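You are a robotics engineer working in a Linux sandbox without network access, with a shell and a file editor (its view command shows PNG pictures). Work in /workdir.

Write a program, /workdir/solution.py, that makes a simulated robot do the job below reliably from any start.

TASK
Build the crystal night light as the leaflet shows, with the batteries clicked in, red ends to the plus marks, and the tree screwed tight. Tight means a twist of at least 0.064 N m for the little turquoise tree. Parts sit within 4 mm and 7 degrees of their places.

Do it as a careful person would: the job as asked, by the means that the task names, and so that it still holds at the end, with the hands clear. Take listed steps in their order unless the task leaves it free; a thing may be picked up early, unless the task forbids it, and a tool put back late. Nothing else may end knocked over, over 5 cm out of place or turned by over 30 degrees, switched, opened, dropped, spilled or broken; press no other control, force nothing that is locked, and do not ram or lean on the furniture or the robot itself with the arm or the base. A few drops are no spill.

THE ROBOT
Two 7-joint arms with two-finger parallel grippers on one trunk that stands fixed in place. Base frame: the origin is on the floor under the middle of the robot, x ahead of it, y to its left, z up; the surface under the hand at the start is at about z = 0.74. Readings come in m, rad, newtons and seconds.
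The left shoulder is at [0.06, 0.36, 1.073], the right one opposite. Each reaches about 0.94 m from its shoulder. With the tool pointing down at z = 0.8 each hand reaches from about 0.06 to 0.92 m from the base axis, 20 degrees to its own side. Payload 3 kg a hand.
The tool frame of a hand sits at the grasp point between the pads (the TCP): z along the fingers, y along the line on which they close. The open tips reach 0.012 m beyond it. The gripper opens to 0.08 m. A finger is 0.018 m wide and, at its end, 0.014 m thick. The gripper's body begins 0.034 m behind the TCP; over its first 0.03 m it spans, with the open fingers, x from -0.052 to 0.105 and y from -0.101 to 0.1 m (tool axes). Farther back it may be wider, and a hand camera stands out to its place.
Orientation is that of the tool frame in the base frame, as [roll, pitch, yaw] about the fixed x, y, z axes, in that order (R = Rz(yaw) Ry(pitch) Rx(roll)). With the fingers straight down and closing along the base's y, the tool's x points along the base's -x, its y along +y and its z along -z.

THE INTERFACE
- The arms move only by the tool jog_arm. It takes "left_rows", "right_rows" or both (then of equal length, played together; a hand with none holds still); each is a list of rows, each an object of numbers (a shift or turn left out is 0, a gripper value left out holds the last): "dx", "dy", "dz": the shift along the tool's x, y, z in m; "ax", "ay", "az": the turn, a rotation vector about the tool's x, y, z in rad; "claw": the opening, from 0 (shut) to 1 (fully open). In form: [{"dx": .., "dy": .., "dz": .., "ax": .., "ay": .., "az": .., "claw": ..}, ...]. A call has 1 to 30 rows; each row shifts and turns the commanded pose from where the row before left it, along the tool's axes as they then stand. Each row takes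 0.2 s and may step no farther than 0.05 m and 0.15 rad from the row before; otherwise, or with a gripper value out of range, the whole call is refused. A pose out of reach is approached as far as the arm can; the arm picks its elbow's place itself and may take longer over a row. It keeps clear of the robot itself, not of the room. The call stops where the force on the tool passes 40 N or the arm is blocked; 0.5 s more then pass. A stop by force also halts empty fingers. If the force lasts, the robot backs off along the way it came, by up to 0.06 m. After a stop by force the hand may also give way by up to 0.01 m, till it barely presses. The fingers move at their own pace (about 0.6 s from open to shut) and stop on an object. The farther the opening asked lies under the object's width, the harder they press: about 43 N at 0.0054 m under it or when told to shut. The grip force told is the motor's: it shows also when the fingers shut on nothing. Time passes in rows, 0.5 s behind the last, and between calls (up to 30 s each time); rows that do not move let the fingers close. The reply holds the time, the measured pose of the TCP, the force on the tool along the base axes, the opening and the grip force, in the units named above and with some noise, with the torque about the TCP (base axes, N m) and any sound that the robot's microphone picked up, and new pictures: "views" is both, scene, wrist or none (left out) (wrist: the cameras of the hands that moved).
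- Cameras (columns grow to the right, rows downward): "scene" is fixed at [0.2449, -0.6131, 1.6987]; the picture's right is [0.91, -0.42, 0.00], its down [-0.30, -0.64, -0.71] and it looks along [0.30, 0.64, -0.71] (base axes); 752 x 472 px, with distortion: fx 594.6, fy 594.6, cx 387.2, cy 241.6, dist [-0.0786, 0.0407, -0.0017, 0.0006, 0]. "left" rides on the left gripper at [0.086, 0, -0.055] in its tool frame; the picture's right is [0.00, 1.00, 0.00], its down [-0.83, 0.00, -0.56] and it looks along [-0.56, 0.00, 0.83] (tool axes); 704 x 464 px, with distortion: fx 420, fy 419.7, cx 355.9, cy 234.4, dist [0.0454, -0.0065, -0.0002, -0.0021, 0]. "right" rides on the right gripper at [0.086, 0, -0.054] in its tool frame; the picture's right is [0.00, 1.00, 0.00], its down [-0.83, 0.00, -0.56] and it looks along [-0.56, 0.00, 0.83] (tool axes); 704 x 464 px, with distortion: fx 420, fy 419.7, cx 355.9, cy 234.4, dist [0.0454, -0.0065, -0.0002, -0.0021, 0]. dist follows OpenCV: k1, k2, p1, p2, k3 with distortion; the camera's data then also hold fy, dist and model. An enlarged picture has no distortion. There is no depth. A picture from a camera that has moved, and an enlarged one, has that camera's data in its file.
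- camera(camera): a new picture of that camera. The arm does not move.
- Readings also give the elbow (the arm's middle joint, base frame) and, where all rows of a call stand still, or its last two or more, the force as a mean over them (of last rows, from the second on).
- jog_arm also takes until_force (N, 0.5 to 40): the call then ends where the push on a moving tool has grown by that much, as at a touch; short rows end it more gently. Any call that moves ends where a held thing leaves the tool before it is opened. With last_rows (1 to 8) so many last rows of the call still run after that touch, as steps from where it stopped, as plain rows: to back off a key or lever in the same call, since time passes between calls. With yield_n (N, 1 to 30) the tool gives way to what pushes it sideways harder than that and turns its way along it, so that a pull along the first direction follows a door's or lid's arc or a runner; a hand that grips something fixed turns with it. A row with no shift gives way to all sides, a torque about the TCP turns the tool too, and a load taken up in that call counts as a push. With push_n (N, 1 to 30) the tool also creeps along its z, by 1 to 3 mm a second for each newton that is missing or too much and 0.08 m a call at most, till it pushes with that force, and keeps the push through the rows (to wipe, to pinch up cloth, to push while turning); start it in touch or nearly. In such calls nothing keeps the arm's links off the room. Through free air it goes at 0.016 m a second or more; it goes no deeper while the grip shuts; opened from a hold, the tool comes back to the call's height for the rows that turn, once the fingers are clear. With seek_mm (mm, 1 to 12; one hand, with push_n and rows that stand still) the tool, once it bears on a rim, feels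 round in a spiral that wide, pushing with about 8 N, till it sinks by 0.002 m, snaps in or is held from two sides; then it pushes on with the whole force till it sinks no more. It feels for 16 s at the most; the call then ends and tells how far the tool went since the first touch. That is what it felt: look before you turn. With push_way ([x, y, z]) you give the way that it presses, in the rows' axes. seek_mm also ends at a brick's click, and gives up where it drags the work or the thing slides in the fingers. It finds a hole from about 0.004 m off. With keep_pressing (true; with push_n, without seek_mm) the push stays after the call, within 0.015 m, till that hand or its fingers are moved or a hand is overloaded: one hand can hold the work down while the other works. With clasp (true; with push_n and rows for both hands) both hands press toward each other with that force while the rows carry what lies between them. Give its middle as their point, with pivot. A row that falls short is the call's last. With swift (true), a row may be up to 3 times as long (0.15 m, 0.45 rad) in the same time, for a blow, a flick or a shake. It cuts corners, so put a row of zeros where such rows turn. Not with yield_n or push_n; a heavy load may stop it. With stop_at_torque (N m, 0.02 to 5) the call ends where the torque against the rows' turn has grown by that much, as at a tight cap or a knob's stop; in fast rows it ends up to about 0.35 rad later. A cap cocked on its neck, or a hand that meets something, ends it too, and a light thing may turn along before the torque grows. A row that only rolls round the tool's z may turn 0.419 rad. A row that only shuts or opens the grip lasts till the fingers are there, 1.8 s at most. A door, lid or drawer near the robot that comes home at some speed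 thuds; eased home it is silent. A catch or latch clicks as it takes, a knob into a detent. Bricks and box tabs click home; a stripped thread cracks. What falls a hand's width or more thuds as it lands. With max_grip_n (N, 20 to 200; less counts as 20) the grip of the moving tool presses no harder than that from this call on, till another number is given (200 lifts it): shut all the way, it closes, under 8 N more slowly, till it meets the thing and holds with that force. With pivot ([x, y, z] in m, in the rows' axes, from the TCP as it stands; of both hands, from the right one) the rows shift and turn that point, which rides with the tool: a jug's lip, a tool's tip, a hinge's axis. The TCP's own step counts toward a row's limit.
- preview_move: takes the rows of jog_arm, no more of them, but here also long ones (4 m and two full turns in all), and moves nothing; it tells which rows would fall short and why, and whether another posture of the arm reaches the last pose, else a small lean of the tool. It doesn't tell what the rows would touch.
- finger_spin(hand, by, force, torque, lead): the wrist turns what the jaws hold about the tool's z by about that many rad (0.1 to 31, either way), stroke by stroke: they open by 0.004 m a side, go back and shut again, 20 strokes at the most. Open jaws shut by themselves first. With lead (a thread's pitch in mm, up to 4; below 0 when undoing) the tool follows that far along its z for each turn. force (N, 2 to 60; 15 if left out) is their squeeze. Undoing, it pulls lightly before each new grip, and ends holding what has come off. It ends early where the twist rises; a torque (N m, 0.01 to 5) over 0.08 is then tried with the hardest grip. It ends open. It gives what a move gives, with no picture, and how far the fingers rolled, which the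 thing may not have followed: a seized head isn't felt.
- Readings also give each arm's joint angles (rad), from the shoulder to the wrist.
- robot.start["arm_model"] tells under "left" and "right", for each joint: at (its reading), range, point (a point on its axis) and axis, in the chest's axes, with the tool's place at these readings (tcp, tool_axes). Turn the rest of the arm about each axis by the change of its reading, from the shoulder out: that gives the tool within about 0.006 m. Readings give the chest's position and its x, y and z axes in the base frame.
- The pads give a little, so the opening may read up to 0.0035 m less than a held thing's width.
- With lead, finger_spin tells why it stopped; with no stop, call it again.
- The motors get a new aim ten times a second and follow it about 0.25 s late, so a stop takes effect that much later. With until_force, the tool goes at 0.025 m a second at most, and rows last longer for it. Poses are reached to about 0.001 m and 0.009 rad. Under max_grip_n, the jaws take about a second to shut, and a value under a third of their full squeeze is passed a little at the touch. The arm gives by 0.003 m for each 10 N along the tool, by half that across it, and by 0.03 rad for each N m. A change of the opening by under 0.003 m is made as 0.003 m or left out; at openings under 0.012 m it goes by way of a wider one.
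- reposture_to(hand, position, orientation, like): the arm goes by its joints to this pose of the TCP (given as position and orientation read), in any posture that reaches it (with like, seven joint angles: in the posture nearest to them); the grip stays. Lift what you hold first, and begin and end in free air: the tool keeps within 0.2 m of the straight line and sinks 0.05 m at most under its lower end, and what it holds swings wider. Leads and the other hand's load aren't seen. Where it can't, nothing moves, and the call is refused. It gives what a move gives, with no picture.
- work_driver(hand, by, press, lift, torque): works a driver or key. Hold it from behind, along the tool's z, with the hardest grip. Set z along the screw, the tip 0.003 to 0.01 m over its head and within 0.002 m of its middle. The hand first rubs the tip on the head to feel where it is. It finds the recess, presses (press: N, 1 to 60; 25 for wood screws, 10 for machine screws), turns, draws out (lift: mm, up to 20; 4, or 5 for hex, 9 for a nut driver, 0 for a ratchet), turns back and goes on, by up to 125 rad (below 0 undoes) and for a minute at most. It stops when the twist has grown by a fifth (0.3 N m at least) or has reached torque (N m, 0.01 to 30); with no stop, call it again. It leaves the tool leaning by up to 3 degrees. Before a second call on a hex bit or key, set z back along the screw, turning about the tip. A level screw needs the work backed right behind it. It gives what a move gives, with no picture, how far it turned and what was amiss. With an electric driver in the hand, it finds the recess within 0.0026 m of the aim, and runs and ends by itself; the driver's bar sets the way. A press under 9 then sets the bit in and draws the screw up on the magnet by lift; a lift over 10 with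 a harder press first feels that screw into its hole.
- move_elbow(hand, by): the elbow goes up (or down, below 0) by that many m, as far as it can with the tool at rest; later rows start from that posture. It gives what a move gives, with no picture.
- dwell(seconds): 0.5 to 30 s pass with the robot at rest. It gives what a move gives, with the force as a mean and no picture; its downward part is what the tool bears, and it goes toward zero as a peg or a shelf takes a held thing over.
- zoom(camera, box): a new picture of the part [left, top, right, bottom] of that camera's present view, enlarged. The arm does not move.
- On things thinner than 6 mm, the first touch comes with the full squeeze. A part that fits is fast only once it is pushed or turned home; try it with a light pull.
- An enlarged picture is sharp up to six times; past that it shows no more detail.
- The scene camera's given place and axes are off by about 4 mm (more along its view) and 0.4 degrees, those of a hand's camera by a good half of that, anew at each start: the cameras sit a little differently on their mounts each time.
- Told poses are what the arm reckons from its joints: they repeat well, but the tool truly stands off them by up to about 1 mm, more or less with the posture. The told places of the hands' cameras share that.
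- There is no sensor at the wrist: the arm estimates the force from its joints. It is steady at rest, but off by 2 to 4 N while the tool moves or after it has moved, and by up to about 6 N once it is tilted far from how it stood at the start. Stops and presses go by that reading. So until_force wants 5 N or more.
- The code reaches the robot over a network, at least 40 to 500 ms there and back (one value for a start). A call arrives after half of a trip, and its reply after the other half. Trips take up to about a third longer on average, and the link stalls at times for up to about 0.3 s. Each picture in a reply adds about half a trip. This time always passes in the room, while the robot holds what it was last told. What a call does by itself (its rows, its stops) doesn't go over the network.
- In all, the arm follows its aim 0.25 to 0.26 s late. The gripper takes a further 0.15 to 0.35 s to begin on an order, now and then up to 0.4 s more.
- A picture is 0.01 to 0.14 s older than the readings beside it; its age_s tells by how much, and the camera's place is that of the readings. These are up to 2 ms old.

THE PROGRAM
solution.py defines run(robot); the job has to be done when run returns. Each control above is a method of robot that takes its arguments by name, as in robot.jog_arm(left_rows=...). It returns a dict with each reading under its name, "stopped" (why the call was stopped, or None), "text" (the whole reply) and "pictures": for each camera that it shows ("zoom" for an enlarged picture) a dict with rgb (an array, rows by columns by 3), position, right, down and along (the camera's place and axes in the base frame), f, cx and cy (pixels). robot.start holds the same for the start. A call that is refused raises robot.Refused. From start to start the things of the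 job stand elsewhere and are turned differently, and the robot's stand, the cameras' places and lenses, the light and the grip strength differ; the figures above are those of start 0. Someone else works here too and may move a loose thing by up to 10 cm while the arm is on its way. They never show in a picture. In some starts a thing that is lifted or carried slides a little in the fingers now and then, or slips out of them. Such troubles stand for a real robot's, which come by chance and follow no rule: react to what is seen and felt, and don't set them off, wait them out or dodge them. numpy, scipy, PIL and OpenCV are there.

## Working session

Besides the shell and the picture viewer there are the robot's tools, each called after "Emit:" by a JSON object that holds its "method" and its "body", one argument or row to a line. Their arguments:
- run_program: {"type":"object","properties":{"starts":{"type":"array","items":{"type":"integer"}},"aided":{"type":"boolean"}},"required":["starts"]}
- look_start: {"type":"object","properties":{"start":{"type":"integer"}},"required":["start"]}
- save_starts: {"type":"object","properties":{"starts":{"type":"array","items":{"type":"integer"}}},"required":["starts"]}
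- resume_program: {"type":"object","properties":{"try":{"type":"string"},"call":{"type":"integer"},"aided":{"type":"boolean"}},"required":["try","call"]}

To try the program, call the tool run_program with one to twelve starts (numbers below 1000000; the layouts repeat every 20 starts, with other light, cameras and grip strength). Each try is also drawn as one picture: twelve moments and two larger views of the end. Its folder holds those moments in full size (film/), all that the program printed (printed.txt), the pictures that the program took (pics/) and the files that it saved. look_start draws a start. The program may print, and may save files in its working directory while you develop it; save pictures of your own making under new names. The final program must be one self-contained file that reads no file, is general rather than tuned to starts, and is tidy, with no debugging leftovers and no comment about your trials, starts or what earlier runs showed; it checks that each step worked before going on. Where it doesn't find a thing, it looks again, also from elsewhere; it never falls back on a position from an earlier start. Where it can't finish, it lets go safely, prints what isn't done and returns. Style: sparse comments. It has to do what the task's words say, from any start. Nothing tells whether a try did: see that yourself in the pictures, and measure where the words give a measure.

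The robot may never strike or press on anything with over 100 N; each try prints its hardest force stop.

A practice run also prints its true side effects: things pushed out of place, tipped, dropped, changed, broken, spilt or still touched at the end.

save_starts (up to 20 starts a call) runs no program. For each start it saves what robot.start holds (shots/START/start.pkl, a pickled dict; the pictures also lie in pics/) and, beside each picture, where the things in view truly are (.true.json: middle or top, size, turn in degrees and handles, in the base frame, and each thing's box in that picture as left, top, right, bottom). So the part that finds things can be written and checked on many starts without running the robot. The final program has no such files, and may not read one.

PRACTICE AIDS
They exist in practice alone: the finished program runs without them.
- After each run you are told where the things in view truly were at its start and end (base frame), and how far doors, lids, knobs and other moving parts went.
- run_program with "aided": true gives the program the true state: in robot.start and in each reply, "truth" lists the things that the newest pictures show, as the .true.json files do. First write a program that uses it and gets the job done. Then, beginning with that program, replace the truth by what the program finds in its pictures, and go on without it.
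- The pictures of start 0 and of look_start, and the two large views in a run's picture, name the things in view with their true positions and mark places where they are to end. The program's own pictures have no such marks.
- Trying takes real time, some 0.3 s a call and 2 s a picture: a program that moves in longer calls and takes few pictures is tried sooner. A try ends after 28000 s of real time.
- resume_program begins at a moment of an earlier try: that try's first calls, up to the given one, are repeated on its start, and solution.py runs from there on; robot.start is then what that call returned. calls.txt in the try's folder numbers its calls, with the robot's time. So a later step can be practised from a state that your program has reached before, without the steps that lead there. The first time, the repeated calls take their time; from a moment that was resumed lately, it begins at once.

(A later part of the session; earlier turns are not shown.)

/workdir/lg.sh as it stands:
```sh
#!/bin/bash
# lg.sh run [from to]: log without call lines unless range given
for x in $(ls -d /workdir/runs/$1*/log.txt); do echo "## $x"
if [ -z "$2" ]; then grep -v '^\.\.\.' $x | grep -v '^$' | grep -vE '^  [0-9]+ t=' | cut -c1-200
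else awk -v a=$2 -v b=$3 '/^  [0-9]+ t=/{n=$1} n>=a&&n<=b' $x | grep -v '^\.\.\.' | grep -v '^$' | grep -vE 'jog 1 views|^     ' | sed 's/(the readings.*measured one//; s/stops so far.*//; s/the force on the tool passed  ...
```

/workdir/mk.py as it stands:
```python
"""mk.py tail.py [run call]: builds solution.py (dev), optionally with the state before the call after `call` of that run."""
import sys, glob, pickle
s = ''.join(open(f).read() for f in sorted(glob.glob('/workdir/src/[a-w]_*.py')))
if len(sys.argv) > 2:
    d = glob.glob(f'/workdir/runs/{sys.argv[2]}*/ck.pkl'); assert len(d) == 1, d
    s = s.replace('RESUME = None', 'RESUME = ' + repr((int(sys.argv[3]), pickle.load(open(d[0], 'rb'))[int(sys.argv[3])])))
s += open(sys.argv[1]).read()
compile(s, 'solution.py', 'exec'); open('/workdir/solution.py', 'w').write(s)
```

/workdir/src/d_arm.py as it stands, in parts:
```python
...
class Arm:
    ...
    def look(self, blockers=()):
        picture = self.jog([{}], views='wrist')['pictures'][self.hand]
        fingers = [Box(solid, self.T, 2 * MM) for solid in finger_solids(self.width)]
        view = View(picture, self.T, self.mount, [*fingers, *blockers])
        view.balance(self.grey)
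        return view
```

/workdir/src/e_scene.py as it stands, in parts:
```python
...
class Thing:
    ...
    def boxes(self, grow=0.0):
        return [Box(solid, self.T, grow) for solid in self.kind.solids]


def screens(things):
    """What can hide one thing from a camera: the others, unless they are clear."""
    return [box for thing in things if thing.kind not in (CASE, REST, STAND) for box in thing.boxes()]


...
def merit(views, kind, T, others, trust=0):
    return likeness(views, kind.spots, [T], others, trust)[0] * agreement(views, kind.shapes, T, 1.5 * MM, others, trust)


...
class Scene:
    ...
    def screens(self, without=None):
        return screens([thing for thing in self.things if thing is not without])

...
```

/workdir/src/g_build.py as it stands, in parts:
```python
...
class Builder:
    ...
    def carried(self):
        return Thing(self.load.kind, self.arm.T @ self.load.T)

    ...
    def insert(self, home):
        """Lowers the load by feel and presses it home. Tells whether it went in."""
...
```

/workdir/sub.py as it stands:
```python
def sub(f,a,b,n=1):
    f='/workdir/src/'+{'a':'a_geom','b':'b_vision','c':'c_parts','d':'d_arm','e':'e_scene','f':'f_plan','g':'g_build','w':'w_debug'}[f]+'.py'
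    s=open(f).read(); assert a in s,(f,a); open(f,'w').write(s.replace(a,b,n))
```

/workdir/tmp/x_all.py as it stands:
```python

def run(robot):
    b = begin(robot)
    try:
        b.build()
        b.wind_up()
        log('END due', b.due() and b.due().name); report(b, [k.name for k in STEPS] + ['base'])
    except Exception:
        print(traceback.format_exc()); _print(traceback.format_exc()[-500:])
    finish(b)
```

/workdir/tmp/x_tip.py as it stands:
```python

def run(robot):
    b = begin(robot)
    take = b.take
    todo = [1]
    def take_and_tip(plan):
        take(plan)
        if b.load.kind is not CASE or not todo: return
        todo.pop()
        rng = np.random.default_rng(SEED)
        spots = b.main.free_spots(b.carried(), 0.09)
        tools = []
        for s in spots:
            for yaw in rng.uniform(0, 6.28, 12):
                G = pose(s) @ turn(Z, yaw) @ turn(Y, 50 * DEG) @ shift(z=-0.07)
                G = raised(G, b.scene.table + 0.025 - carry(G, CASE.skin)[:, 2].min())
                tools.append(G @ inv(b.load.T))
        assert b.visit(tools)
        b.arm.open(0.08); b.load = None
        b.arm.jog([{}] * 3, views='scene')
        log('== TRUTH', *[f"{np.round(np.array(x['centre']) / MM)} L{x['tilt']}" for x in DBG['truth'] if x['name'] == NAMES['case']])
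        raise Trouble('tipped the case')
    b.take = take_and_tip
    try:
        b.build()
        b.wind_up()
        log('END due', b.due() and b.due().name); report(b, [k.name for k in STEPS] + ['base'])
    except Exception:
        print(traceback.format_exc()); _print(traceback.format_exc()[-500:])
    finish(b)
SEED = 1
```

```bash
cd /workdir && cat > tmp/ed51.py <<'EOF'
import sys; sys.path.insert(0,'/workdir')
from sub import sub
sub('d', """        \"\"\"Goes to a posture by the joints, in legs that are shortened where the arm refuses them.\"\"\"
        start, done, leg = self.q, 0, 1 / np.ceil(np.abs(q - self.q).max() + 0.01)
""", """        \"\"\"Goes to a posture by the joints, in legs: short ones where the wrist is straight or the arm refuses.\"\"\"
        start, done = self.q, 0
        straight = min(start[5], q[5]) < 0.15 and max(start[5], q[5]) > -0.15
        leg = 1 / np.ceil(np.abs(q - start).max() / (0.2 if straight else 1) + 0.01)
""")
sub('g', "view = self.arm.look(screens([self.carried()]) if self.load else [])", "view = self.arm.look(self.carried().boxes() if self.load else [])")
sub('e', "            if merit(views, kind, T, others) < 0.35:", "            if merit(views, kind, T, others, trust=1) < 0.35:")
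EOF
python tmp/ed51.py; python mk.py tmp/x_tip.py 034_start55 417
```

```text
(no output)
```

Emit:
{"method": "resume_program", "body": {
  "try": "034_start55",
  "call": 417,
  "aided": true
}}

```text
start 55: the program ran to its end; ended at 1058 s after 147 calls; force stops 0; side effects: none; picture: runs/040_start55/film.png
truly, at the start (base frame, m): weighted lamp base middle [0.538, 0.169, 0.764], turned -97.0 degrees; green lamp board middle [0.34, 0.225, 0.746], turned 94.0 degrees; lamp cover middle [0.409, 0.361, 0.775], turned -63.0 degrees; rose quartz crystal middle [0.411, 0.142, 0.759], turned 140.0 degrees; rose quartz crystal middle [0.409, 0.2, 0.759], turned -9.0 degrees; rose quartz crystal middle [0.374, 0.149, 0.759], turned 76.0 degrees; rose quartz crystal middle [0.453, -0.106, 0.759], turned 25.0 degrees; clear case middle [0.683, 0.419, 0.822], turned 12.0 degrees; blue battery middle [0.295, 0.108, 0.747], turned -118.0 degrees; blue battery middle [0.556, -0.087, 0.747], turned 27.0 degrees; blue battery middle [0.291, 0.013, 0.747], turned 121.0 degrees; little turquoise tree middle [0.34, -0.07, 0.761], turned 48.0 degrees; green sign middle [0.581, -0.265, 0.779], turned -90.0 degrees; stand shelf middle [0.512, -0.265, 0.758], turned -90.0 degrees; shelf rest middle [0.461, -0.265, 0.754], turned -90.0 degrees; stand shelf middle [0.434, -0.265, 0.758], turned -90.0 degrees
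truly, at the end (base frame, m): weighted lamp base middle [0.538, 0.169, 0.764], turned -96.0 degrees; lamp cover middle [0.538, 0.169, 0.793], turned -96.0 degrees; rose quartz crystal middle [0.503, 0.139, 0.818], turned 174.0 degrees; rose quartz crystal middle [0.509, 0.204, 0.818], turned -66.0 degrees; rose quartz crystal middle [0.575, 0.198, 0.818], turned 115.0 degrees; rose quartz crystal middle [0.568, 0.132, 0.818], turned 54.0 degrees; clear case middle [0.538, 0.169, 0.84], turned 174.0 degrees; little turquoise tree middle [0.538, 0.169, 0.855], turned 78.0 degrees; stepped side middle [0.483, -0.651, 0.85], turned -90.0 degrees; stepped side middle [0.483, -0.699, 0.85], turned -90.0 degrees; walnut stand base middle [0.483, -0.5, 0.749], turned -90.0 degrees; slotted block middle [0.484, -0.675, 0.75], turned -90.0 degrees; purple amethyst tree middle [0.451, -0.765, 0.772], turned -90.0 degrees; stand shelf middle [0.434, -0.265, 0.758], turned -90.0 degrees; orange carnelian tree middle [0.371, -0.765, 0.772], turned -90.0 degrees; green sign middle [0.581, -0.265, 0.779], turned -90.0 degrees
454 Setback: tipped the case
506 Setback: the case is not in the fingers as it was taken
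517 Setback: the case is not where it was
```

```bash
cd /workdir && W=150 ./lg.sh 040_start55 450 565 | grep -vE 'upright|rep L0.*way=[0-9.]+ +$|views=wrist' | cut -c1-150 | head -80
```

```text
## /workdir/runs/040_start55/log.txt
  453 t=868.7 jog L2  p=[429.6 409.9 912. ] F=[ 0.9 -1.   1.4] w=79.7 g=0    
  454 t=869.9 jog L3 views=scene p=[429.7 409.9 912. ] F=[ 0.9 -0.9  1.1] w=79.7 g=0    
[454] == TRUTH [478. 402. 798.] L90
Setback: tipped the case
[464] fallen case 0.60 [478. 401. 799.] L90
[466] glance False
[468] carrier 0.92 [-0.06  0.22  0.    0.    0.   -0.02]
[468] == take case 6.5 [478.05 401.31 798.9 ] lean 38 0.0232 0.0392
  482 t=918.9 jog L2  p=[384.4 371.5 861.3] F=[-0.3 -3.   1.1] w=39.7 g=0    
[483] inspect case True [0.89] [-0.23  0.24 -1.72  0.47 -0.13  0.05]
  484 t=921.8 jog L6  p=[393.3 378.7 828.1] F=[ 1.3 -3.7  0.1] w=39.7 g=0  ELBOW=62 room=54 q=-0.59,-0.00,0.56,2.87,-2.31,0.44,-0.78  
[485] inspect case True [0.8] [-0.48 -0.21 -0.23 -0.2   0.48 -0.1 ]
  486 t=924.3 jog L4 until=9 p=[396.2 379.8 818.2] F=[ 2.1 -4.8 -0.1] w=39.7 g=0    
  487 t=926.4 jog L7 until=9 p=[399.6 382.3 803.6] F=[-0.2 -3.3  1.7] w=39.7 g=0    
  488 t=928.0 jog L3 max_g=70 p=[399.5 382.3 803.7] F=[-2.3 -1.6 -0.7] w=23.7 g=29    
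  489 t=929.4 jog L4  p=[399.7 382.1 818.2] F=[ 0.7  0.2 -1.9] w=23.7 g=29    
  490 t=930.5 jog L2  p=[399.9 382.2 843.5] F=[ 1.3 -3.6 -2.3] w=23.7 g=29  ELBOW=38 room=57 q=-0.59,-0.06,0.54,2.86,-2.29,0.37,-0.82  
[491] load case 0.92 [  2.22  -0.4   -0.1    1.23 -14.79   0.76] 15
[506] load case 0.12 [ 0.87 -0.06 -0.58  0.01  0.95 -0.42] 15
Setback: the case is not in the fingers as it was taken
[509] load case 0.12 [ 0.04  0.01 -1.27 -0.05 -0.68 -0.36] 15
  510 t=958.8 jog L4 until=12 p=[394.9 343.  934. ] F=[ 0.5 -2.2 -0.6] w=23.4 g=29    
  511 t=963.2 jog L28 until=6 p=[396.2 343.8 915.8] F=[-0.2 -2.6 -3.9] w=23.4 g=29   row 18: touch 
  512 t=964.4 jog L13 until=6 p=[396.  343.5 915.9] F=[ 0.8 -3.8 -3.7] w=23.4 g=29   row 3: touch 
  513 t=965.7 jog L13 until=6 p=[396.1 343.7 915.9] F=[ 0.8 -3.1 -3. ] w=23.4 g=29   row 3: touch 
  514 t=967.1 jog L2  p=[396.4 342.6 915.9] F=[ 0.5 -3.3 -0.5] w=35.5 g=0    
  515 t=968.8 jog L5  p=[402.  345.4 935.6] F=[-0.8 -2.4 -1.4] w=35.5 g=0    
  516 t=970.0 jog L3  p=[416.1 347.9 971.3] F=[ 0.5 -2.  -2.6] w=35.5 g=0    
[517] inspect case False [0.11] [-0.41  0.04  0.    0.    0.   -0.13]
Setback: the case is not where it was
[530] glance False
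[532] carrier 0.92 [-0.29  0.24  0.    0.    0.    0.  ]
[532] == take case 2.6 [358.53 368.66 822.  ] lean 20 0.0232 0.0392
  537 t=1007.6 jog L2  p=[370.1 373.1 960.6] F=[ 1.  -3.  -1.3] w=39.4 g=0    
[538] inspect case False [0.82] [-0.54 -0.03  0.    0.    0.    0.06]
  539 t=1010.5 jog L6  p=[363.8 370.4 928.9] F=[ 0.2 -1.1 -0.6] w=39.4 g=0    
[540] inspect case False [0.8] [ 0.04 -0.01  0.    0.    0.   -0.  ]
  541 t=1013.0 jog L4 until=9 p=[361.5 370.2 917.4] F=[-0.3 -2.3 -1.2] w=39.4 g=0    
  542 t=1015.1 jog L7 until=9 p=[360.2 369.6 900.9] F=[ 1.6 -2.5  0.5] w=39.4 g=0    
  543 t=1016.7 jog L3 max_g=70 p=[360.1 369.6 900.9] F=[ 1.5 -2.6  0.6] w=23.7 g=29    
  544 t=1018.2 jog L4  p=[359.5 369.6 916.1] F=[ 1.3 -0.7 -3.1] w=23.7 g=29    
  545 t=1019.2 jog L2  p=[360.  370.2 941. ] F=[-1.2 -2.9 -6.4] w=23.7 g=29    
[546] load case 0.91 [ 0.15  0.12  0.08  0.05 -0.12  0.16] 
[549] load case 0.89 [ 0.13  0.18  0.31  0.04 -0.03  0.26] 
[549] carrier 0.77 [-0.14 -0.9   0.    0.    0.    0.01]
  550 t=1027.8 jog L12  p=[539.2 169.8 977.4] F=[ 1.1 -2.5 -2.7] w=23.7 g=29  ELBOW=36 room=86 q=0.18,0.09,0.10,2.21,0.38,1.00,-2.14  
[551] load case 0.89 [ 0.12  0.19  0.34  0.04 -0.04  0.29] 
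[551] carrier 0.43 [ 0.03  0.24  0.    0.    0.   -0.02]
  552 t=1030.1 jog L3 until=7 p=[538.6 169.8 974.1] F=[ 0.1 -1.7 -2.5] w=23.7 g=29    
  553 t=1031.3 jog L3 until=7 p=[539.8 169.9 971.6] F=[-0.9 -2.3 -1.9] w=23.7 g=29    
  554 t=1038.0 jog L30 until=7 p=[538.9 170.2 919.4] F=[-1.8  0.4  4.1] w=23.7 g=29    
[554] height [-0.37  0.3   0.14]
  555 t=1041.0 jog L12 push_=8 p=[539.4 170.6 919. ] F=[-0.4 -0.4  4.3] w=23.7 g=29    
[555] height [ 0.13  0.7  -0.26]
  556 t=1043.3 jog L2  p=[539.2 170.5 919.1] F=[ 1.1 -1.6  1. ] w=35.5 g=0    
  557 t=1044.9 jog L5  p=[541.3 172.5 936.4] F=[-0.5 -1.1 -0.7] w=35.5 g=0    
  558 t=1046.2 jog L3  p=[545.  178.4 978.4] F=[-0.1 -3.4 -1.4] w=35.5 g=0    
[559] seated case 0.88 [0.03 0.72 0.   0.   0.   0.12]
  560 t=1051.0 jog L16  p=[ 554.3  191.2 1068.1] F=[ 0.6 -2.6 -2.5] w=35.5 g=0    
The night light is built.
[564] END due None
```

```bash
cd /workdir; python mk.py tmp/x_all.py; cat sm.py | head -60
```

```text
"""sm.py run: compact summary"""
import sys,glob,re
for f in sorted(glob.glob(f'/workdir/runs/{sys.argv[1]}*/log.txt')):
    print('##',f.split('/')[-2]); out=''
    for l in open(f):
        l=l.rstrip()
        if m:=re.match(r'\[(\d+)\] == take (\w+) ([\d.]+) .* lean (\d+) ([\d.]+)',l): out+=f'\n{m[1]} {m[2]} c{m[3]} l{m[4]} w{float(m[5])*1000:.0f}'
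        elif m:=re.match(r'\[\d+\] height \[(.*)\]',l): out+=f' h{float(m[1].split()[2]):.1f}'
        elif m:=re.match(r'\[\d+\] rolled (\S+) (.*)',l): out+=f' rolled{float(m[1]):.1f}'+('T' if 'rose to the torque' in m[2] else '['+m[2][:120]+']')
        elif m:=re.match(r'\[\d+\] top (\S+)',l): out+=f' top{float(m[1]):.1f}'
        elif m:=re.match(r'\[\d+\] (seated|load) \w+ (\S+) \[(.*?)\]',l):
            v=[float(x) for x in m[3].split()]; d=sum(x*x for x in v[:3])**.5; a=sum(x*x for x in v[3:])**.5
            if m[1]=='seated': out+=f' S{m[2]}/{d:.1f}'
            elif float(m[2])<0.7 or d>2.5 or a>3: out+=f' load{m[2]}/{d:.1f}/{a:.0f}'
        elif m:=re.match(r'\[\d+\] carrier (\S+)',l):
            if float(m[1])<0.55: out+=f' car{m[1]}'
        elif m:=re.match(r'\[\d+\] inspect \w+ (\w+) \[(.*?)\]',l):
            s=max(map(float,m[2].split()))
            if s<0.6: out+=f' insp{s}'
        elif 'calibration' in l: out+='\n'+re.sub(r' +',' ',l)
        elif 'glance True' in l: out+='\n'+l
        elif 'REFUSED' in l: out+=' R'
        elif l.startswith('Setback') or 'Error' in l or ' END ' in l: out+='\n'+l[:110]
        elif re.match(r'  \d+ t=',l):
            if m:=re.search(r'WALL=(\S+)',l): out+=f' W{m[1]}' if int(m[1])<8 else ''
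            if (m:=re.search(r'dq=(\S+)',l)) and float(m[1])>0.4: out+=f' dq{m[1]}@{l.split()[0]}'
            if (m:=re.search(r'ELBOW=(\S+) room=(\S+)',l)) and int(m[1])>60: out+=f' E{m[1]}/{m[2]}@{l.split()[0]}'
            if 'leant' in l: out+=f' LEANT@{l.split()[0]}'
            if 'seek_' in l: out+=' seek'
            if m:=re.search(r'limit at (\d+) N',l): out+=f' !!{m[1]}N@{l.split()[0]}'
            if m:=re.search(r'heard: (.*?)( stops| fingers|$)',l): out+=f' <{m[1]}>'
    print(out.strip())
```

Emit:
{"method": "run_program", "body": {
  "starts": [60,61,62,63,64,65,67,68,69,70,71,72]
}}

```text
start 60: the program ran to its end; ended at 810 s after 441 calls; force stops 0; side effects: none; picture: runs/041_start60/film.png
truly, at the start (base frame, m): weighted lamp base middle [0.592, 0.222, 0.764], turned 4.0 degrees; green lamp board middle [0.465, 0.427, 0.746], turned -149.0 degrees; lamp cover middle [0.618, 0.423, 0.775], turned -103.0 degrees; rose quartz crystal middle [0.413, 0.329, 0.759], turned 55.0 degrees; rose quartz crystal middle [0.393, 0.228, 0.759], turned -120.0 degrees; rose quartz crystal middle [0.734, 0.161, 0.759], turned -49.0 degrees; rose quartz crystal middle [0.572, -0.062, 0.759], turned 94.0 degrees; clear case middle [0.794, 0.472, 0.822], turned -51.0 degrees; blue battery middle [0.456, 0.142, 0.747], turned -29.0 degrees; blue battery middle [0.709, 0.01, 0.747], turned -71.0 degrees; blue battery middle [0.589, -0.025, 0.747], turned 12.0 degrees; little turquoise tree middle [0.464, 0.268, 0.761], turned -2.0 degrees; green sign middle [0.681, -0.215, 0.779], turned -90.0 degrees; stand shelf middle [0.612, -0.215, 0.758], turned -90.0 degrees; stand shelf middle [0.534, -0.215, 0.758], turned -90.0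 degrees; shelf rest middle [0.561, -0.215, 0.754], turned -90.0 degrees
truly, at the end (base frame, m): weighted lamp base middle [0.593, 0.222, 0.764], turned 4.0 degrees; lamp cover middle [0.593, 0.221, 0.793], turned -85.0 degrees; rose quartz crystal middle [0.623, 0.257, 0.818], turned 34.0 degrees; rose quartz crystal middle [0.557, 0.252, 0.818], turned -85.0 degrees; rose quartz crystal middle [0.628, 0.192, 0.818], turned -26.0 degrees; rose quartz crystal middle [0.563, 0.186, 0.818], turned 95.0 degrees; clear case middle [0.593, 0.222, 0.84], turned -85.0 degrees; little turquoise tree middle [0.593, 0.221, 0.855], turned 150.0 degrees; stepped side middle [0.583, -0.601, 0.85], turned -90.0 degrees; stepped side middle [0.583, -0.649, 0.85], turned -90.0 degrees; walnut stand base middle [0.583, -0.45, 0.749], turned -90.0 degrees; orange carnelian tree middle [0.471, -0.715, 0.772], turned -90.0 degrees; slotted block middle [0.584, -0.625, 0.75], turned -90.0 degrees; purple amethyst tree middle [0.551, -0.715, 0.772], turned -90.0 degrees; leaflet middle [0.866, 0.158, 0.873], turned -91.0 degrees; crystal block middle [0.606, 0.05, 0.748], turned -90.0 degrees

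start 61: the program ran to its end; ended at 954 s after 469 calls; force stops 0; side effects: none; picture: runs/041_start61/film.png
truly, at the start (base frame, m): weighted lamp base middle [0.426, 0.199, 0.764], turned -91.0 degrees; green lamp board middle [0.308, 0.374, 0.746], turned -98.0 degrees; lamp cover middle [0.462, 0.439, 0.775], turned 13.0 degrees; rose quartz crystal middle [0.526, 0.123, 0.759], turned -154.0 degrees; rose quartz crystal middle [0.371, 0.002, 0.759], turned 45.0 degrees; rose quartz crystal middle [0.283, 0.14, 0.759], turned -109.0 degrees; rose quartz crystal middle [0.312, 0.198, 0.759], turned -174.0 degrees; clear case middle [0.619, 0.413, 0.822], turned -169.0 degrees; blue battery middle [0.375, -0.092, 0.747], turned -28.0 degrees; blue battery middle [0.5, -0.057, 0.747], turned 12.0 degrees; blue battery middle [0.243, 0.077, 0.747], turned 117.0 degrees; little turquoise tree middle [0.291, -0.029, 0.761], turned 119.0 degrees; green sign middle [0.531, -0.215, 0.779], turned -90.0 degrees; stand shelf middle [0.462, -0.215, 0.758], turned -90.0 degrees; leaflet middle [0.736, 0.113, 0.873], turned -94.0 degrees; shelf rest middle [0.411, -0.215, 0.754], turned -90.0 degrees
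truly, at the end (base frame, m): weighted lamp base middle [0.428, 0.198, 0.764], turned -91.0 degrees; lamp cover middle [0.428, 0.198, 0.793], turned 0.0 degrees; rose quartz crystal middle [0.462, 0.23, 0.818], turned -120.0 degrees; rose quartz crystal middle [0.461, 0.164, 0.818], turned 59.0 degrees; rose quartz crystal middle [0.395, 0.165, 0.818], turned -61.0 degrees; rose quartz crystal middle [0.395, 0.231, 0.818], turned 120.0 degrees; clear case middle [0.428, 0.198, 0.84], turned 180.0 degrees; little turquoise tree middle [0.428, 0.198, 0.855], turned 74.0 degrees; stepped side middle [0.433, -0.601, 0.85], turned -90.0 degrees; stepped side middle [0.433, -0.649, 0.85], turned -90.0 degrees; walnut stand base middle [0.433, -0.45, 0.749], turned -90.0 degrees; slotted block middle [0.434, -0.625, 0.75], turned -90.0 degrees; purple amethyst tree middle [0.401, -0.715, 0.772], turned -90.0 degrees; leaflet middle [0.72, -0.38, 0.873], turned -90.0 degrees; leaflet middle [0.736, 0.113, 0.873], turned -94.0 degrees; crystal block middle [0.456, 0.05, 0.748], turned -90.0 degrees
349 Setback: the tree is not where it was

start 62: the program ran to its end; ended at 929 s after 499 calls; force stops 0; side effects: none; picture: runs/041_start62/film.png
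truly, at the start (base frame, m): weighted lamp base middle [0.458, 0.256, 0.764], turned -88.0 degrees; green lamp board middle [0.337, 0.516, 0.746], turned -153.0 degrees; lamp cover middle [0.284, 0.378, 0.775], turned -178.0 degrees; rose quartz crystal middle [0.351, 0.188, 0.759], turned -12.0 degrees; rose quartz crystal middle [0.455, 0.38, 0.759], turned 56.0 degrees; rose quartz crystal middle [0.466, -0.015, 0.759], turned -149.0 degrees; rose quartz crystal middle [0.395, 0.41, 0.759], turned -178.0 degrees; clear case middle [0.518, 0.485, 0.822], turned 105.0 degrees; blue battery middle [0.247, 0.255, 0.747], turned -21.0 degrees; blue battery middle [0.267, 0.187, 0.747], turned 61.0 degrees; blue battery middle [0.456, 0.028, 0.747], turned 23.0 degrees; little turquoise tree middle [0.347, 0.02, 0.761], turned 95.0 degrees; crystal block middle [0.456, 0.1, 0.748], turned -90.0 degrees; leaflet middle [0.687, 0.149, 0.873], turned -85.0 degrees; green sign middle [0.531, -0.165, 0.779], turned -90.0 degrees; battery rest middle [0.326, 0.125, 0.748], turned -90.0 degrees
truly, at the end (base frame, m): weighted lamp base middle [0.457, 0.256, 0.764], turned -90.0 degrees; lamp cover middle [0.457, 0.256, 0.793], turned 90.0 degrees; rose quartz crystal middle [0.424, 0.223, 0.818], turned -29.0 degrees; rose quartz crystal middle [0.49, 0.223, 0.818], turned 30.0 degrees; rose quartz crystal middle [0.49, 0.289, 0.818], turned -89.0 degrees; rose quartz crystal middle [0.424, 0.289, 0.818], turned 91.0 degrees; clear case middle [0.458, 0.256, 0.84], turned 180.0 degrees; little turquoise tree middle [0.457, 0.256, 0.855], turned -3.0 degrees; stepped side middle [0.433, -0.551, 0.85], turned -90.0 degrees; stepped side middle [0.433, -0.599, 0.85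], turned -90.0 degrees; slotted block middle [0.434, -0.575, 0.75], turned -90.0 degrees; purple amethyst tree middle [0.401, -0.665, 0.772], turned -90.0 degrees; walnut stand base middle [0.433, -0.4, 0.749], turned -90.0 degrees; leaflet middle [0.687, 0.149, 0.873], turned -85.0 degrees; leaflet middle [0.72, -0.33, 0.873], turned -90.0 degrees; crystal block middle [0.456, 0.1, 0.748], turned -90.0 degrees
473 Setback: the cover is not where it was

start 63: the program ran to its end; ended at 906 s after 433 calls; force stops 0; side effects: none; picture: runs/041_start63/film.png
truly, at the start (base frame, m): weighted lamp base middle [0.378, 0.168, 0.764], turned 171.0 degrees; green lamp board middle [0.52, 0.217, 0.746], turned 89.0 degrees; lamp cover middle [0.481, 0.36, 0.775], turned 112.0 degrees; rose quartz crystal middle [0.429, -0.104, 0.759], turned -56.0 degrees; rose quartz crystal middle [0.468, -0.136, 0.759], turned 15.0 degrees; rose quartz crystal middle [0.564, 0.123, 0.759], turned -79.0 degrees; rose quartz crystal middle [0.592, -0.013, 0.759], turned -112.0 degrees; clear case middle [0.65, 0.417, 0.822], turned 41.0 degrees; blue battery middle [0.602, 0.062, 0.747], turned 62.0 degrees; blue battery middle [0.59, 0.225, 0.747], turned -18.0 degrees; blue battery middle [0.495, 0.106, 0.747], turned -80.0 degrees; little turquoise tree middle [0.314, -0.068, 0.761], turned 147.0 degrees; crystal block middle [0.506, 0.0, 0.748], turned -90.0 degrees; battery rest middle [0.376, 0.025, 0.748], turned -90.0 degrees; green sign middle [0.581, -0.265, 0.779], turned -90.0 degrees; stand shelf middle [0.512, -0.265, 0.758], turned -90.0 degrees
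truly, at the end (base frame, m): weighted lamp base middle [0.379, 0.168, 0.764], turned 170.0 degrees; lamp cover middle [0.379, 0.168, 0.793], turned 81.0 degrees; rose quartz crystal middle [0.417, 0.195, 0.818], turned -9.0 degrees; rose quartz crystal middle [0.353, 0.206, 0.818], turned 50.0 degrees; rose quartz crystal middle [0.406, 0.13, 0.818], turned -68.0 degrees; rose quartz crystal middle [0.342, 0.141, 0.818], turned -130.0 degrees; clear case middle [0.38, 0.167, 0.84], turned -9.0 degrees; little turquoise tree middle [0.379, 0.168, 0.855], turned 63.0 degrees; stepped side middle [0.483, -0.651, 0.85], turned -90.0 degrees; stepped side middle [0.483, -0.699, 0.85], turned -90.0 degrees; walnut stand base middle [0.483, -0.5, 0.749], turned -90.0 degrees; slotted block middle [0.484, -0.675, 0.75], turned -90.0 degrees; purple amethyst tree middle [0.451, -0.765, 0.772], turned -90.0 degrees; stand shelf middle [0.434, -0.265, 0.758], turned -90.0 degrees; green sign middle [0.581, -0.265, 0.779], turned -90.0 degrees; leaflet middle [0.755, 0.024, 0.873], turned -86.0 degrees

start 64: the program ran to its end; ended at 841 s after 430 calls; force stops 0; side effects: none; picture: runs/041_start64/film.png
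truly, at the start (base frame, m): weighted lamp base middle [0.439, 0.157, 0.764], turned -103.0 degrees; green lamp board middle [0.415, 0.458, 0.746], turned 80.0 degrees; lamp cover middle [0.606, 0.41, 0.775], turned -125.0 degrees; rose quartz crystal middle [0.383, 0.266, 0.759], turned 158.0 degrees; rose quartz crystal middle [0.607, -0.031, 0.759], turned 101.0 degrees; rose quartz crystal middle [0.481, 0.262, 0.759], turned -150.0 degrees; rose quartz crystal middle [0.572, -0.103, 0.759], turned 137.0 degrees; clear case middle [0.789, 0.385, 0.822], turned 40.0 degrees; blue battery middle [0.384, 0.336, 0.747], turned -121.0 degrees; blue battery middle [0.587, 0.103, 0.747], turned 65.0 degrees; blue battery middle [0.573, 0.16, 0.747], turned 175.0 degrees; little turquoise tree middle [0.462, -0.087, 0.761], turned 12.0 degrees; battery rest middle [0.376, 0.025, 0.748], turned -90.0 degrees; crystal block middle [0.506, 0.0, 0.748], turned -90.0 degrees; stand shelf middle [0.434, -0.265, 0.758], turned -90.0 degrees; stand shelf middle [0.356, -0.265, 0.758], turned -90.0 degrees
truly, at the end (base frame, m): weighted lamp base middle [0.44, 0.156, 0.764], turned -102.0 degrees; lamp cover middle [0.44, 0.156, 0.793], turned 168.0 degrees; rose quartz crystal middle [0.401, 0.131, 0.818], turned 109.0 degrees; rose quartz crystal middle [0.465, 0.117, 0.818], turned 50.0 degrees; rose quartz crystal middle [0.478, 0.182, 0.818], turned -131.0 degrees; rose quartz crystal middle [0.414, 0.195, 0.818], turned 169.0 degrees; clear case middle [0.44, 0.156, 0.84], turned -12.0 degrees; little turquoise tree middle [0.44, 0.156, 0.855], turned 55.0 degrees; stepped side middle [0.483, -0.651, 0.85], turned -90.0 degrees; stepped side middle [0.483,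 -0.699, 0.85], turned -90.0 degrees; walnut stand base middle [0.483, -0.5, 0.749], turned -90.0 degrees; slotted block middle [0.484, -0.675, 0.75], turned -90.0 degrees; leaflet middle [0.747, 0.063, 0.873], turned -93.0 degrees; purple amethyst tree middle [0.451, -0.765, 0.772], turned -90.0 degrees; stand shelf middle [0.434, -0.265, 0.758], turned -90.0 degrees; green sign middle [0.581, -0.265, 0.779], turned -90.0 degrees

start 65: the program ran to its end; ended at 854 s after 451 calls; force stops 0; side effects: none; picture: runs/041_start65/film.png
truly, at the start (base frame, m): weighted lamp base middle [0.36, 0.142, 0.764], turned -166.0 degrees; green lamp board middle [0.359, 0.361, 0.746], turned 141.0 degrees; lamp cover middle [0.496, 0.327, 0.775], turned -98.0 degrees; rose quartz crystal middle [0.638, 0.062, 0.759], turned -174.0 degrees; rose quartz crystal middle [0.381, -0.083, 0.759], turned 103.0 degrees; rose quartz crystal middle [0.5, 0.08, 0.759], turned 141.0 degrees; rose quartz crystal middle [0.535, 0.205, 0.759], turned -1.0 degrees; clear case middle [0.698, 0.441, 0.822], turned -95.0 degrees; blue battery middle [0.495, 0.209, 0.747], turned 102.0 degrees; blue battery middle [0.298, -0.04, 0.747], turned -57.0 degrees; blue battery middle [0.57, 0.081, 0.747], turned -79.0 degrees; little turquoise tree middle [0.457, -0.103, 0.761], turned -156.0 degrees; crystal block middle [0.506, 0.0, 0.748], turned -90.0 degrees; green sign middle [0.581, -0.265, 0.779], turned -90.0 degrees; stand shelf middle [0.512, -0.265, 0.758], turned -90.0 degrees; stand shelf middle [0.434, -0.265, 0.758], turned -90.0 degrees
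truly, at the end (base frame, m): weighted lamp base middle [0.359, 0.143, 0.764], turned -165.0 degrees; lamp cover middle [0.359, 0.143, 0.793], turned -165.0 degrees; rose quartz crystal middle [0.319, 0.167, 0.818], turned -165.0 degrees; rose quartz crystal middle [0.335, 0.103, 0.818], turned 134.0 degrees; rose quartz crystal middle [0.399, 0.119, 0.818], turned 134.0 degrees; rose quartz crystal middle [0.382, 0.183, 0.818], turned 15.0 degrees; clear case middle [0.359, 0.143, 0.84], turned -166.0 degrees; little turquoise tree middle [0.359, 0.143, 0.855], turned 69.0 degrees; stepped side middle [0.483, -0.651, 0.85], turned -90.0 degrees; stepped side middle [0.483, -0.699, 0.85], turned -90.0 degrees; walnut stand base middle [0.483, -0.5, 0.749], turned -90.0 degrees; slotted block middle [0.484, -0.675, 0.75], turned -90.0 degrees; purple amethyst tree middle [0.451, -0.765, 0.772], turned -90.0 degrees; stand shelf middle [0.434, -0.265, 0.758], turned -90.0 degrees; green sign middle [0.581, -0.265, 0.779], turned -90.0 degrees; stand shelf middle [0.512, -0.265, 0.758], turned -90.0 degrees
408 Setback: the case is not where it was

start 67: the program ran to its end; ended at 1098 s after 618 calls; force stops 0; side effects: none; picture: runs/041_start67/film.png
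truly, at the start (base frame, m): weighted lamp base middle [0.369, 0.263, 0.764], turned 81.0 degrees; green lamp board middle [0.298, 0.421, 0.746], turned -100.0 degrees; lamp cover middle [0.428, 0.459, 0.775], turned 5.0 degrees; rose quartz crystal middle [0.587, 0.294, 0.759], turned -75.0 degrees; rose quartz crystal middle [0.486, 0.275, 0.759], turned -97.0 degrees; rose quartz crystal middle [0.51, 0.014, 0.759], turned 71.0 degrees; rose quartz crystal middle [0.471, 0.016, 0.759], turned -79.0 degrees; clear case middle [0.664, 0.484, 0.822], turned 171.0 degrees; blue battery middle [0.365, 0.076, 0.747], turned 152.0 degrees; blue battery middle [0.484, 0.217, 0.747], turned 115.0 degrees; blue battery middle [0.317, 0.397, 0.749], turned -98.0 degrees; little turquoise tree middle [0.557, 0.156, 0.761], turned 123.0 degrees; crystal block middle [0.456, 0.1, 0.748], turned -90.0 degrees; green sign middle [0.531, -0.165, 0.779], turned -90.0 degrees; stand shelf middle [0.462, -0.165, 0.758], turned -90.0 degrees; battery rest middle [0.326, 0.125, 0.748], turned -90.0 degrees
truly, at the end (base frame, m): weighted lamp base middle [0.324, 0.235, 0.764], turned 76.0 degrees; lamp cover middle [0.324, 0.235, 0.793], turned -13.0 degrees; rose quartz crystal middle [0.3, 0.275, 0.818], turned 109.0 degrees; rose quartz crystal middle [0.35, 0.196, 0.818], turned -134.0 degrees; rose quartz crystal middle [0.285, 0.21, 0.818], turned -15.0 degrees; rose quartz crystal middle [0.364, 0.26, 0.818], turned -74.0 degrees; clear case middle [0.325, 0.235, 0.84], turned 167.0 degrees; little turquoise tree middle [0.324, 0.235, 0.855], turned 93.0 degrees; stepped side middle [0.433, -0.551, 0.85], turned -90.0 degrees; stepped side middle [0.433, -0.599,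 0.85], turned -90.0 degrees; slotted block middle [0.434, -0.575, 0.75], turned -90.0 degrees; purple amethyst tree middle [0.401, -0.665, 0.772], turned -90.0 degrees; walnut stand base middle [0.433, -0.4, 0.749], turned -90.0 degrees; leaflet middle [0.72, -0.33, 0.873], turned -90.0 degrees; leaflet middle [0.742, 0.181, 0.873], turned -97.0 degrees; crystal block middle [0.456, 0.1, 0.748], turned -90.0 degrees
65 Setback: the views of the base disagree
274 Setback: the board lies badly in the fingers

start 68: the program ran to its end; ended at 1036 s after 476 calls; force stops 0; side effects: none; picture: runs/041_start68/film.png
truly, at the start (base frame, m): weighted lamp base middle [0.588, 0.218, 0.764], turned 89.0 degrees; green lamp board middle [0.467, 0.434, 0.746], turned 107.0 degrees; lamp cover middle [0.611, 0.432, 0.775], turned -65.0 degrees; rose quartz crystal middle [0.393, 0.019, 0.759], turned -47.0 degrees; rose quartz crystal middle [0.419, 0.339, 0.759], turned 45.0 degrees; rose quartz crystal middle [0.402, 0.214, 0.759], turned -111.0 degrees; rose quartz crystal middle [0.467, 0.205, 0.759], turned 85.0 degrees; clear case middle [0.781, 0.432, 0.822], turned -116.0 degrees; blue battery middle [0.41, 0.161, 0.747], turned -122.0 degrees; blue battery middle [0.503, -0.086, 0.747], turned 31.0 degrees; blue battery middle [0.432, 0.272, 0.747], turned 134.0 degrees; little turquoise tree middle [0.465, -0.006, 0.761], turned 85.0 degrees; stand shelf middle [0.534, -0.215, 0.758], turned -90.0 degrees; stand shelf middle [0.612, -0.215, 0.758], turned -90.0 degrees; stand shelf middle [0.456, -0.215, 0.758], turned -90.0 degrees; shelf rest middle [0.561, -0.215, 0.754], turned -90.0 degrees
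truly, at the end (base frame, m): weighted lamp base middle [0.588, 0.218, 0.764], turned 90.0 degrees; lamp cover middle [0.588, 0.218, 0.793], turned -90.0 degrees; rose quartz crystal middle [0.555, 0.251, 0.818], turned 1.0 degrees; rose quartz crystal middle [0.622, 0.186, 0.818], turned 61.0 degrees; rose quartz crystal middle [0.621, 0.252, 0.818], turned -59.0 degrees; rose quartz crystal middle [0.556, 0.185, 0.818], turned 122.0 degrees; clear case middle [0.587, 0.218, 0.84], turned -180.0 degrees; little turquoise tree middle [0.588, 0.218, 0.855], turned 92.0 degrees; stepped side middle [0.583, -0.601, 0.85], turned -90.0 degrees; stepped side middle [0.583, -0.649, 0.85], turned -90.0 degrees; walnut stand base middle [0.583, -0.45, 0.749], turned -90.0 degrees; orange carnelian tree middle [0.471, -0.715, 0.772], turned -90.0 degrees; slotted block middle [0.584, -0.625, 0.75], turned -90.0 degrees; purple amethyst tree middle [0.551, -0.715, 0.772], turned -90.0 degrees; leaflet middle [0.844, 0.098, 0.873], turned -99.0 degrees; crystal block middle [0.606, 0.05, 0.748], turned -90.0 degrees
83 Setback: the arm was stopped: stopped (left hand): the held thing left the tool; the commanded pose is now the measured one
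136 Setback: the battery slipped out of the fingers

start 69: the program ran to its end; ended at 1107 s after 502 calls; force stops 0; side effects: none; picture: runs/041_start69/film.png
truly, at the start (base frame, m): weighted lamp base middle [0.597, 0.197, 0.764], turned -87.0 degrees; green lamp board middle [0.458, 0.38, 0.746], turned -88.0 degrees; lamp cover middle [0.609, 0.4, 0.775], turned 144.0 degrees; rose quartz crystal middle [0.72, 0.007, 0.759], turned -21.0 degrees; rose quartz crystal middle [0.464, 0.236, 0.759], turned -59.0 degrees; rose quartz crystal middle [0.685, -0.018, 0.759], turned 68.0 degrees; rose quartz crystal middle [0.683, 0.059, 0.759], turned 87.0 degrees; clear case middle [0.799, 0.49, 0.822], turned -81.0 degrees; blue battery middle [0.415, 0.429, 0.747], turned 18.0 degrees; blue battery middle [0.414, 0.166, 0.747], turned -44.0 degrees; blue battery middle [0.625, -0.084, 0.747], turned -26.0 degrees; little turquoise tree middle [0.463, 0.005, 0.761], turned 89.0 degrees; stand shelf middle [0.534, -0.215, 0.758], turned -90.0 degrees; stand shelf middle [0.456, -0.215, 0.758], turned -90.0 degrees; stand shelf middle [0.612, -0.215, 0.758], turned -90.0 degrees; shelf rest middle [0.561, -0.215, 0.754], turned -90.0 degrees
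truly, at the end (base frame, m): weighted lamp base middle [0.597, 0.196, 0.764], turned -87.0 degrees; lamp cover middle [0.597, 0.195, 0.793], turned 93.0 degrees; rose quartz crystal middle [0.632, 0.164, 0.818], turned -56.0 degrees; rose quartz crystal middle [0.563, 0.226, 0.818], turned -55.0 degrees; rose quartz crystal middle [0.566, 0.16, 0.818], turned 64.0 degrees; rose quartz crystal middle [0.628, 0.23, 0.818], turned 123.0 degrees; clear case middle [0.596, 0.196, 0.84], turned -177.0 degrees; little turquoise tree middle [0.597, 0.195, 0.855], turned 16.0 degrees; stepped side middle [0.583, -0.601, 0.85], turned -90.0 degrees; stepped side middle [0.583, -0.649, 0.85], turned -90.0 degrees; walnut stand base middle [0.583, -0.45, 0.749], turned -90.0 degrees; orange carnelian tree middle [0.471, -0.715, 0.772], turned -90.0 degrees; slotted block middle [0.584, -0.625, 0.75], turned -90.0 degrees; purple amethyst tree middle [0.551, -0.715, 0.772], turned -90.0 degrees; leaflet middle [0.89, 0.164, 0.873], turned -98.0 degrees; crystal block middle [0.606, 0.05, 0.748], turned -90.0 degrees
392 Setback: the arm was stopped: stopped (left hand): the held thing left the tool; the commanded pose is now the measured one
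449 Setback: the case is not in the fingers as it was taken
460 Setback: the case is not where it was

start 70: the program ran to its end; ended at 1208 s after 435 calls; force stops 0; side effects: none; picture: runs/041_start70/film.png
truly, at the start (base frame, m): weighted lamp base middle [0.543, 0.196, 0.764], turned 168.0 degrees; green lamp board middle [0.419, 0.345, 0.746], turned -96.0 degrees; lamp cover middle [0.557, 0.403, 0.775], turned 2.0 degrees; rose quartz crystal middle [0.411, 0.133, 0.759], turned -29.0 degrees; rose quartz crystal middle [0.362, 0.094, 0.759], turned -102.0 degrees; rose quartz crystal middle [0.593, 0.072, 0.759], turned 96.0 degrees; rose quartz crystal middle [0.403, -0.051, 0.759], turned -70.0 degrees; clear case middle [0.732, 0.4, 0.822], turned -146.0 degrees; blue battery middle [0.429, -0.113, 0.747], turned 168.0 degrees; blue battery middle [0.365, 0.184, 0.747], turned -49.0 degrees; blue battery middle [0.392, 0.342, 0.749], turned -106.0 degrees; little turquoise tree middle [0.543, -0.098, 0.761], turned 37.0 degrees; crystal block middle [0.556, 0.0, 0.748], turned -90.0 degrees; green sign middle [0.631, -0.265, 0.779], turned -90.0 degrees; stand shelf middle [0.562, -0.265, 0.758], turned -90.0 degrees; stand shelf middle [0.484, -0.265, 0.758], turned -90.0 degrees
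truly, at the end (base frame, m): weighted lamp base middle [0.543, 0.196, 0.764], turned 168.0 degrees; green lamp board middle [0.419, 0.345, 0.746], turned -96.0 degrees; lamp cover middle [0.557, 0.403, 0.775], turned 2.0 degrees; rose quartz crystal middle [0.411, 0.133, 0.759], turned -29.0 degrees; rose quartz crystal middle [0.362, 0.094, 0.759], turned -102.0 degrees; rose quartz crystal middle [0.593, 0.072, 0.759], turned 96.0 degrees; rose quartz crystal middle [0.403, -0.051, 0.759], turned -70.0 degrees; clear case middle [0.732, 0.4, 0.822], turned -146.0 degrees; blue battery middle [0.429, -0.113, 0.747], turned 168.0 degrees; blue battery middle [0.365, 0.184, 0.747], turned -49.0 degrees; blue battery middle [0.392, 0.342, 0.749], turned -106.0 degrees; little turquoise tree middle [0.543, -0.098, 0.761], turned 37.0 degrees; crystal block middle [0.556, 0.0, 0.748], turned -90.0 degrees; battery rest middle [0.426, 0.025, 0.748], turned -90.0 degrees; leaflet middle [0.801, 0.067, 0.873], turned -89.0 degrees; stepped side middle [0.533, -0.651, 0.85], turned -90.0 degrees
27 Setback: the views of the base disagree
64 Setback: the views of the base disagree
91 Setback: the views of the base disagree
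118 Setback: the views of the base disagree
145 Setback: the views of the base disagree
172 Setback: the views of the base disagree
199 Setback: the views of the base disagree
226 Setback: the views of the base disagree
253 Setback: the views of the base disagree
280 Setback: the views of the base disagree
317 Setback: the views of the base disagree
344 Setback: the views of the base disagree
371 Setback: the views of the base disagree
408 Setback: the views of the base disagree
435 Setback: the views of the base disagree

start 71: the program ran to its end; ended at 989 s after 423 calls; force stops 0; side effects: none; picture: runs/041_start71/film.png
truly, at the start (base frame, m): weighted lamp base middle [0.473, 0.173, 0.764], turned 90.0 degrees; green lamp board middle [0.344, 0.451, 0.746], turned -73.0 degrees; lamp cover middle [0.48, 0.351, 0.775], turned -76.0 degrees; rose quartz crystal middle [0.594, 0.259, 0.759], turned -75.0 degrees; rose quartz crystal middle [0.335, 0.292, 0.759], turned -89.0 degrees; rose quartz crystal middle [0.466, -0.109, 0.759], turned 35.0 degrees; rose quartz crystal middle [0.585, 0.023, 0.759], turned 52.0 degrees; clear case middle [0.655, 0.386, 0.822], turned 82.0 degrees; blue battery middle [0.336, 0.139, 0.747], turned -145.0 degrees; blue battery middle [0.364, 0.209, 0.747], turned -49.0 degrees; blue battery middle [0.379, 0.314, 0.747], turned 123.0 degrees; little turquoise tree middle [0.383, -0.062, 0.761], turned 174.0 degrees; leaflet middle [0.764, 0.034, 0.873], turned -102.0 degrees; crystal block middle [0.506, 0.0, 0.748], turned -90.0 degrees; shelf rest middle [0.461, -0.265, 0.754], turned -90.0 degrees; battery rest middle [0.376, 0.025, 0.748], turned -90.0 degrees
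truly, at the end (base frame, m): weighted lamp base middle [0.473, 0.173, 0.764], turned 89.0 degrees; lamp cover middle [0.473, 0.173, 0.793], turned -90.0 degrees; rose quartz crystal middle [0.441, 0.14, 0.818], turned -121.0 degrees; rose quartz crystal middle [0.441, 0.206, 0.818], turned -121.0 degrees; rose quartz crystal middle [0.506, 0.141, 0.818], turned 60.0 degrees; rose quartz crystal middle [0.506, 0.206, 0.818], turned 60.0 degrees; clear case middle [0.472, 0.173, 0.84], turned 90.0 degrees; little turquoise tree middle [0.473, 0.173, 0.855], turned 66.0 degrees; stepped side middle [0.483, -0.651, 0.85], turned -90.0 degrees; stepped side middle [0.483, -0.699, 0.85], turned -90.0 degrees; walnut stand base middle [0.483, -0.5, 0.749], turned -90.0 degrees; slotted block middle [0.484, -0.675, 0.75], turned -90.0 degrees; purple amethyst tree middle [0.451, -0.765, 0.772], turned -90.0 degrees; stand shelf middle [0.434, -0.265, 0.758], turned -90.0 degrees; green sign middle [0.581, -0.265, 0.779], turned -90.0 degrees; stand shelf middle [0.512, -0.265, 0.758], turned -90.0 degrees

start 72: the program ran to its end; ended at 933 s after 543 calls; force stops 0; side effects: none; picture: runs/041_start72/film.png
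truly, at the start (base frame, m): weighted lamp base middle [0.503, 0.209, 0.764], turned -14.0 degrees; green lamp board middle [0.434, 0.375, 0.746], turned 174.0 degrees; lamp cover middle [0.565, 0.373, 0.775], turned -97.0 degrees; rose quartz crystal middle [0.486, -0.075, 0.759], turned -115.0 degrees; rose quartz crystal middle [0.704, 0.175, 0.759], turned 77.0 degrees; rose quartz crystal middle [0.499, 0.082, 0.759], turned -88.0 degrees; rose quartz crystal middle [0.481, -0.132, 0.759], turned 62.0 degrees; clear case middle [0.768, 0.422, 0.822], turned 44.0 degrees; blue battery middle [0.613, -0.09, 0.747], turned -153.0 degrees; blue battery middle [0.684, -0.091, 0.747], turned 7.0 degrees; blue battery middle [0.65, 0.258, 0.747], turned 143.0 degrees; little turquoise tree middle [0.669, 0.088, 0.761], turned -125.0 degrees; green sign middle [0.681, -0.265, 0.779], turned -90.0 degrees; stand shelf middle [0.612, -0.265, 0.758], turned -90.0 degrees; stand shelf middle [0.534, -0.265, 0.758], turned -90.0 degrees; shelf rest middle [0.561, -0.265, 0.754], turned -90.0 degrees
truly, at the end (base frame, m): weighted lamp base middle [0.504, 0.209, 0.764], turned -14.0 degrees; lamp cover middle [0.504, 0.209, 0.793], turned -104.0 degrees; rose quartz crystal middle [0.545, 0.233, 0.818], turned -104.0 degrees; rose quartz crystal middle [0.464, 0.184, 0.818], turned 76.0 degrees; rose quartz crystal middle [0.528, 0.168, 0.818], turned -104.0 degrees; rose quartz crystal middle [0.481, 0.249, 0.818], turned 76.0 degrees; clear case middle [0.768, 0.422, 0.822], turned 44.0 degrees; stepped side middle [0.583, -0.651, 0.85], turned -90.0 degrees; walnut stand base middle [0.583, -0.5, 0.749], turned -90.0 degrees; stepped side middle [0.583, -0.699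, 0.85], turned -90.0 degrees; leaflet middle [0.87, 0.104, 0.873], turned -94.0 degrees; slotted block middle [0.584, -0.675, 0.75], turned -90.0 degrees; orange carnelian tree middle [0.471, -0.765, 0.772], turned -90.0 degrees; stand shelf middle [0.456, -0.265, 0.758], turned -90.0 degrees; stand shelf middle [0.534, -0.265, 0.758], turned -90.0 degrees; purple amethyst tree middle [0.551, -0.765, 0.772], turned -90.0 degrees
109 Setback: the fingers did not get down to the battery
127 Setback: the fingers did not get down to the battery
388 Setback: the tree is not where it was
402 Setback: no tree is seen
414 Setback: no tree is seen
427 Setback: no tree is seen
440 Setback: no tree is seen
452 Setback: no tree is seen
465 Setback: no tree is seen
478 Setback: no tree is seen
490 Setback: no tree is seen
503 Setback: no tree is seen
516 Setback: no tree is seen
528 Setback: no tree is seen
541 Setback: no tree is seen
```

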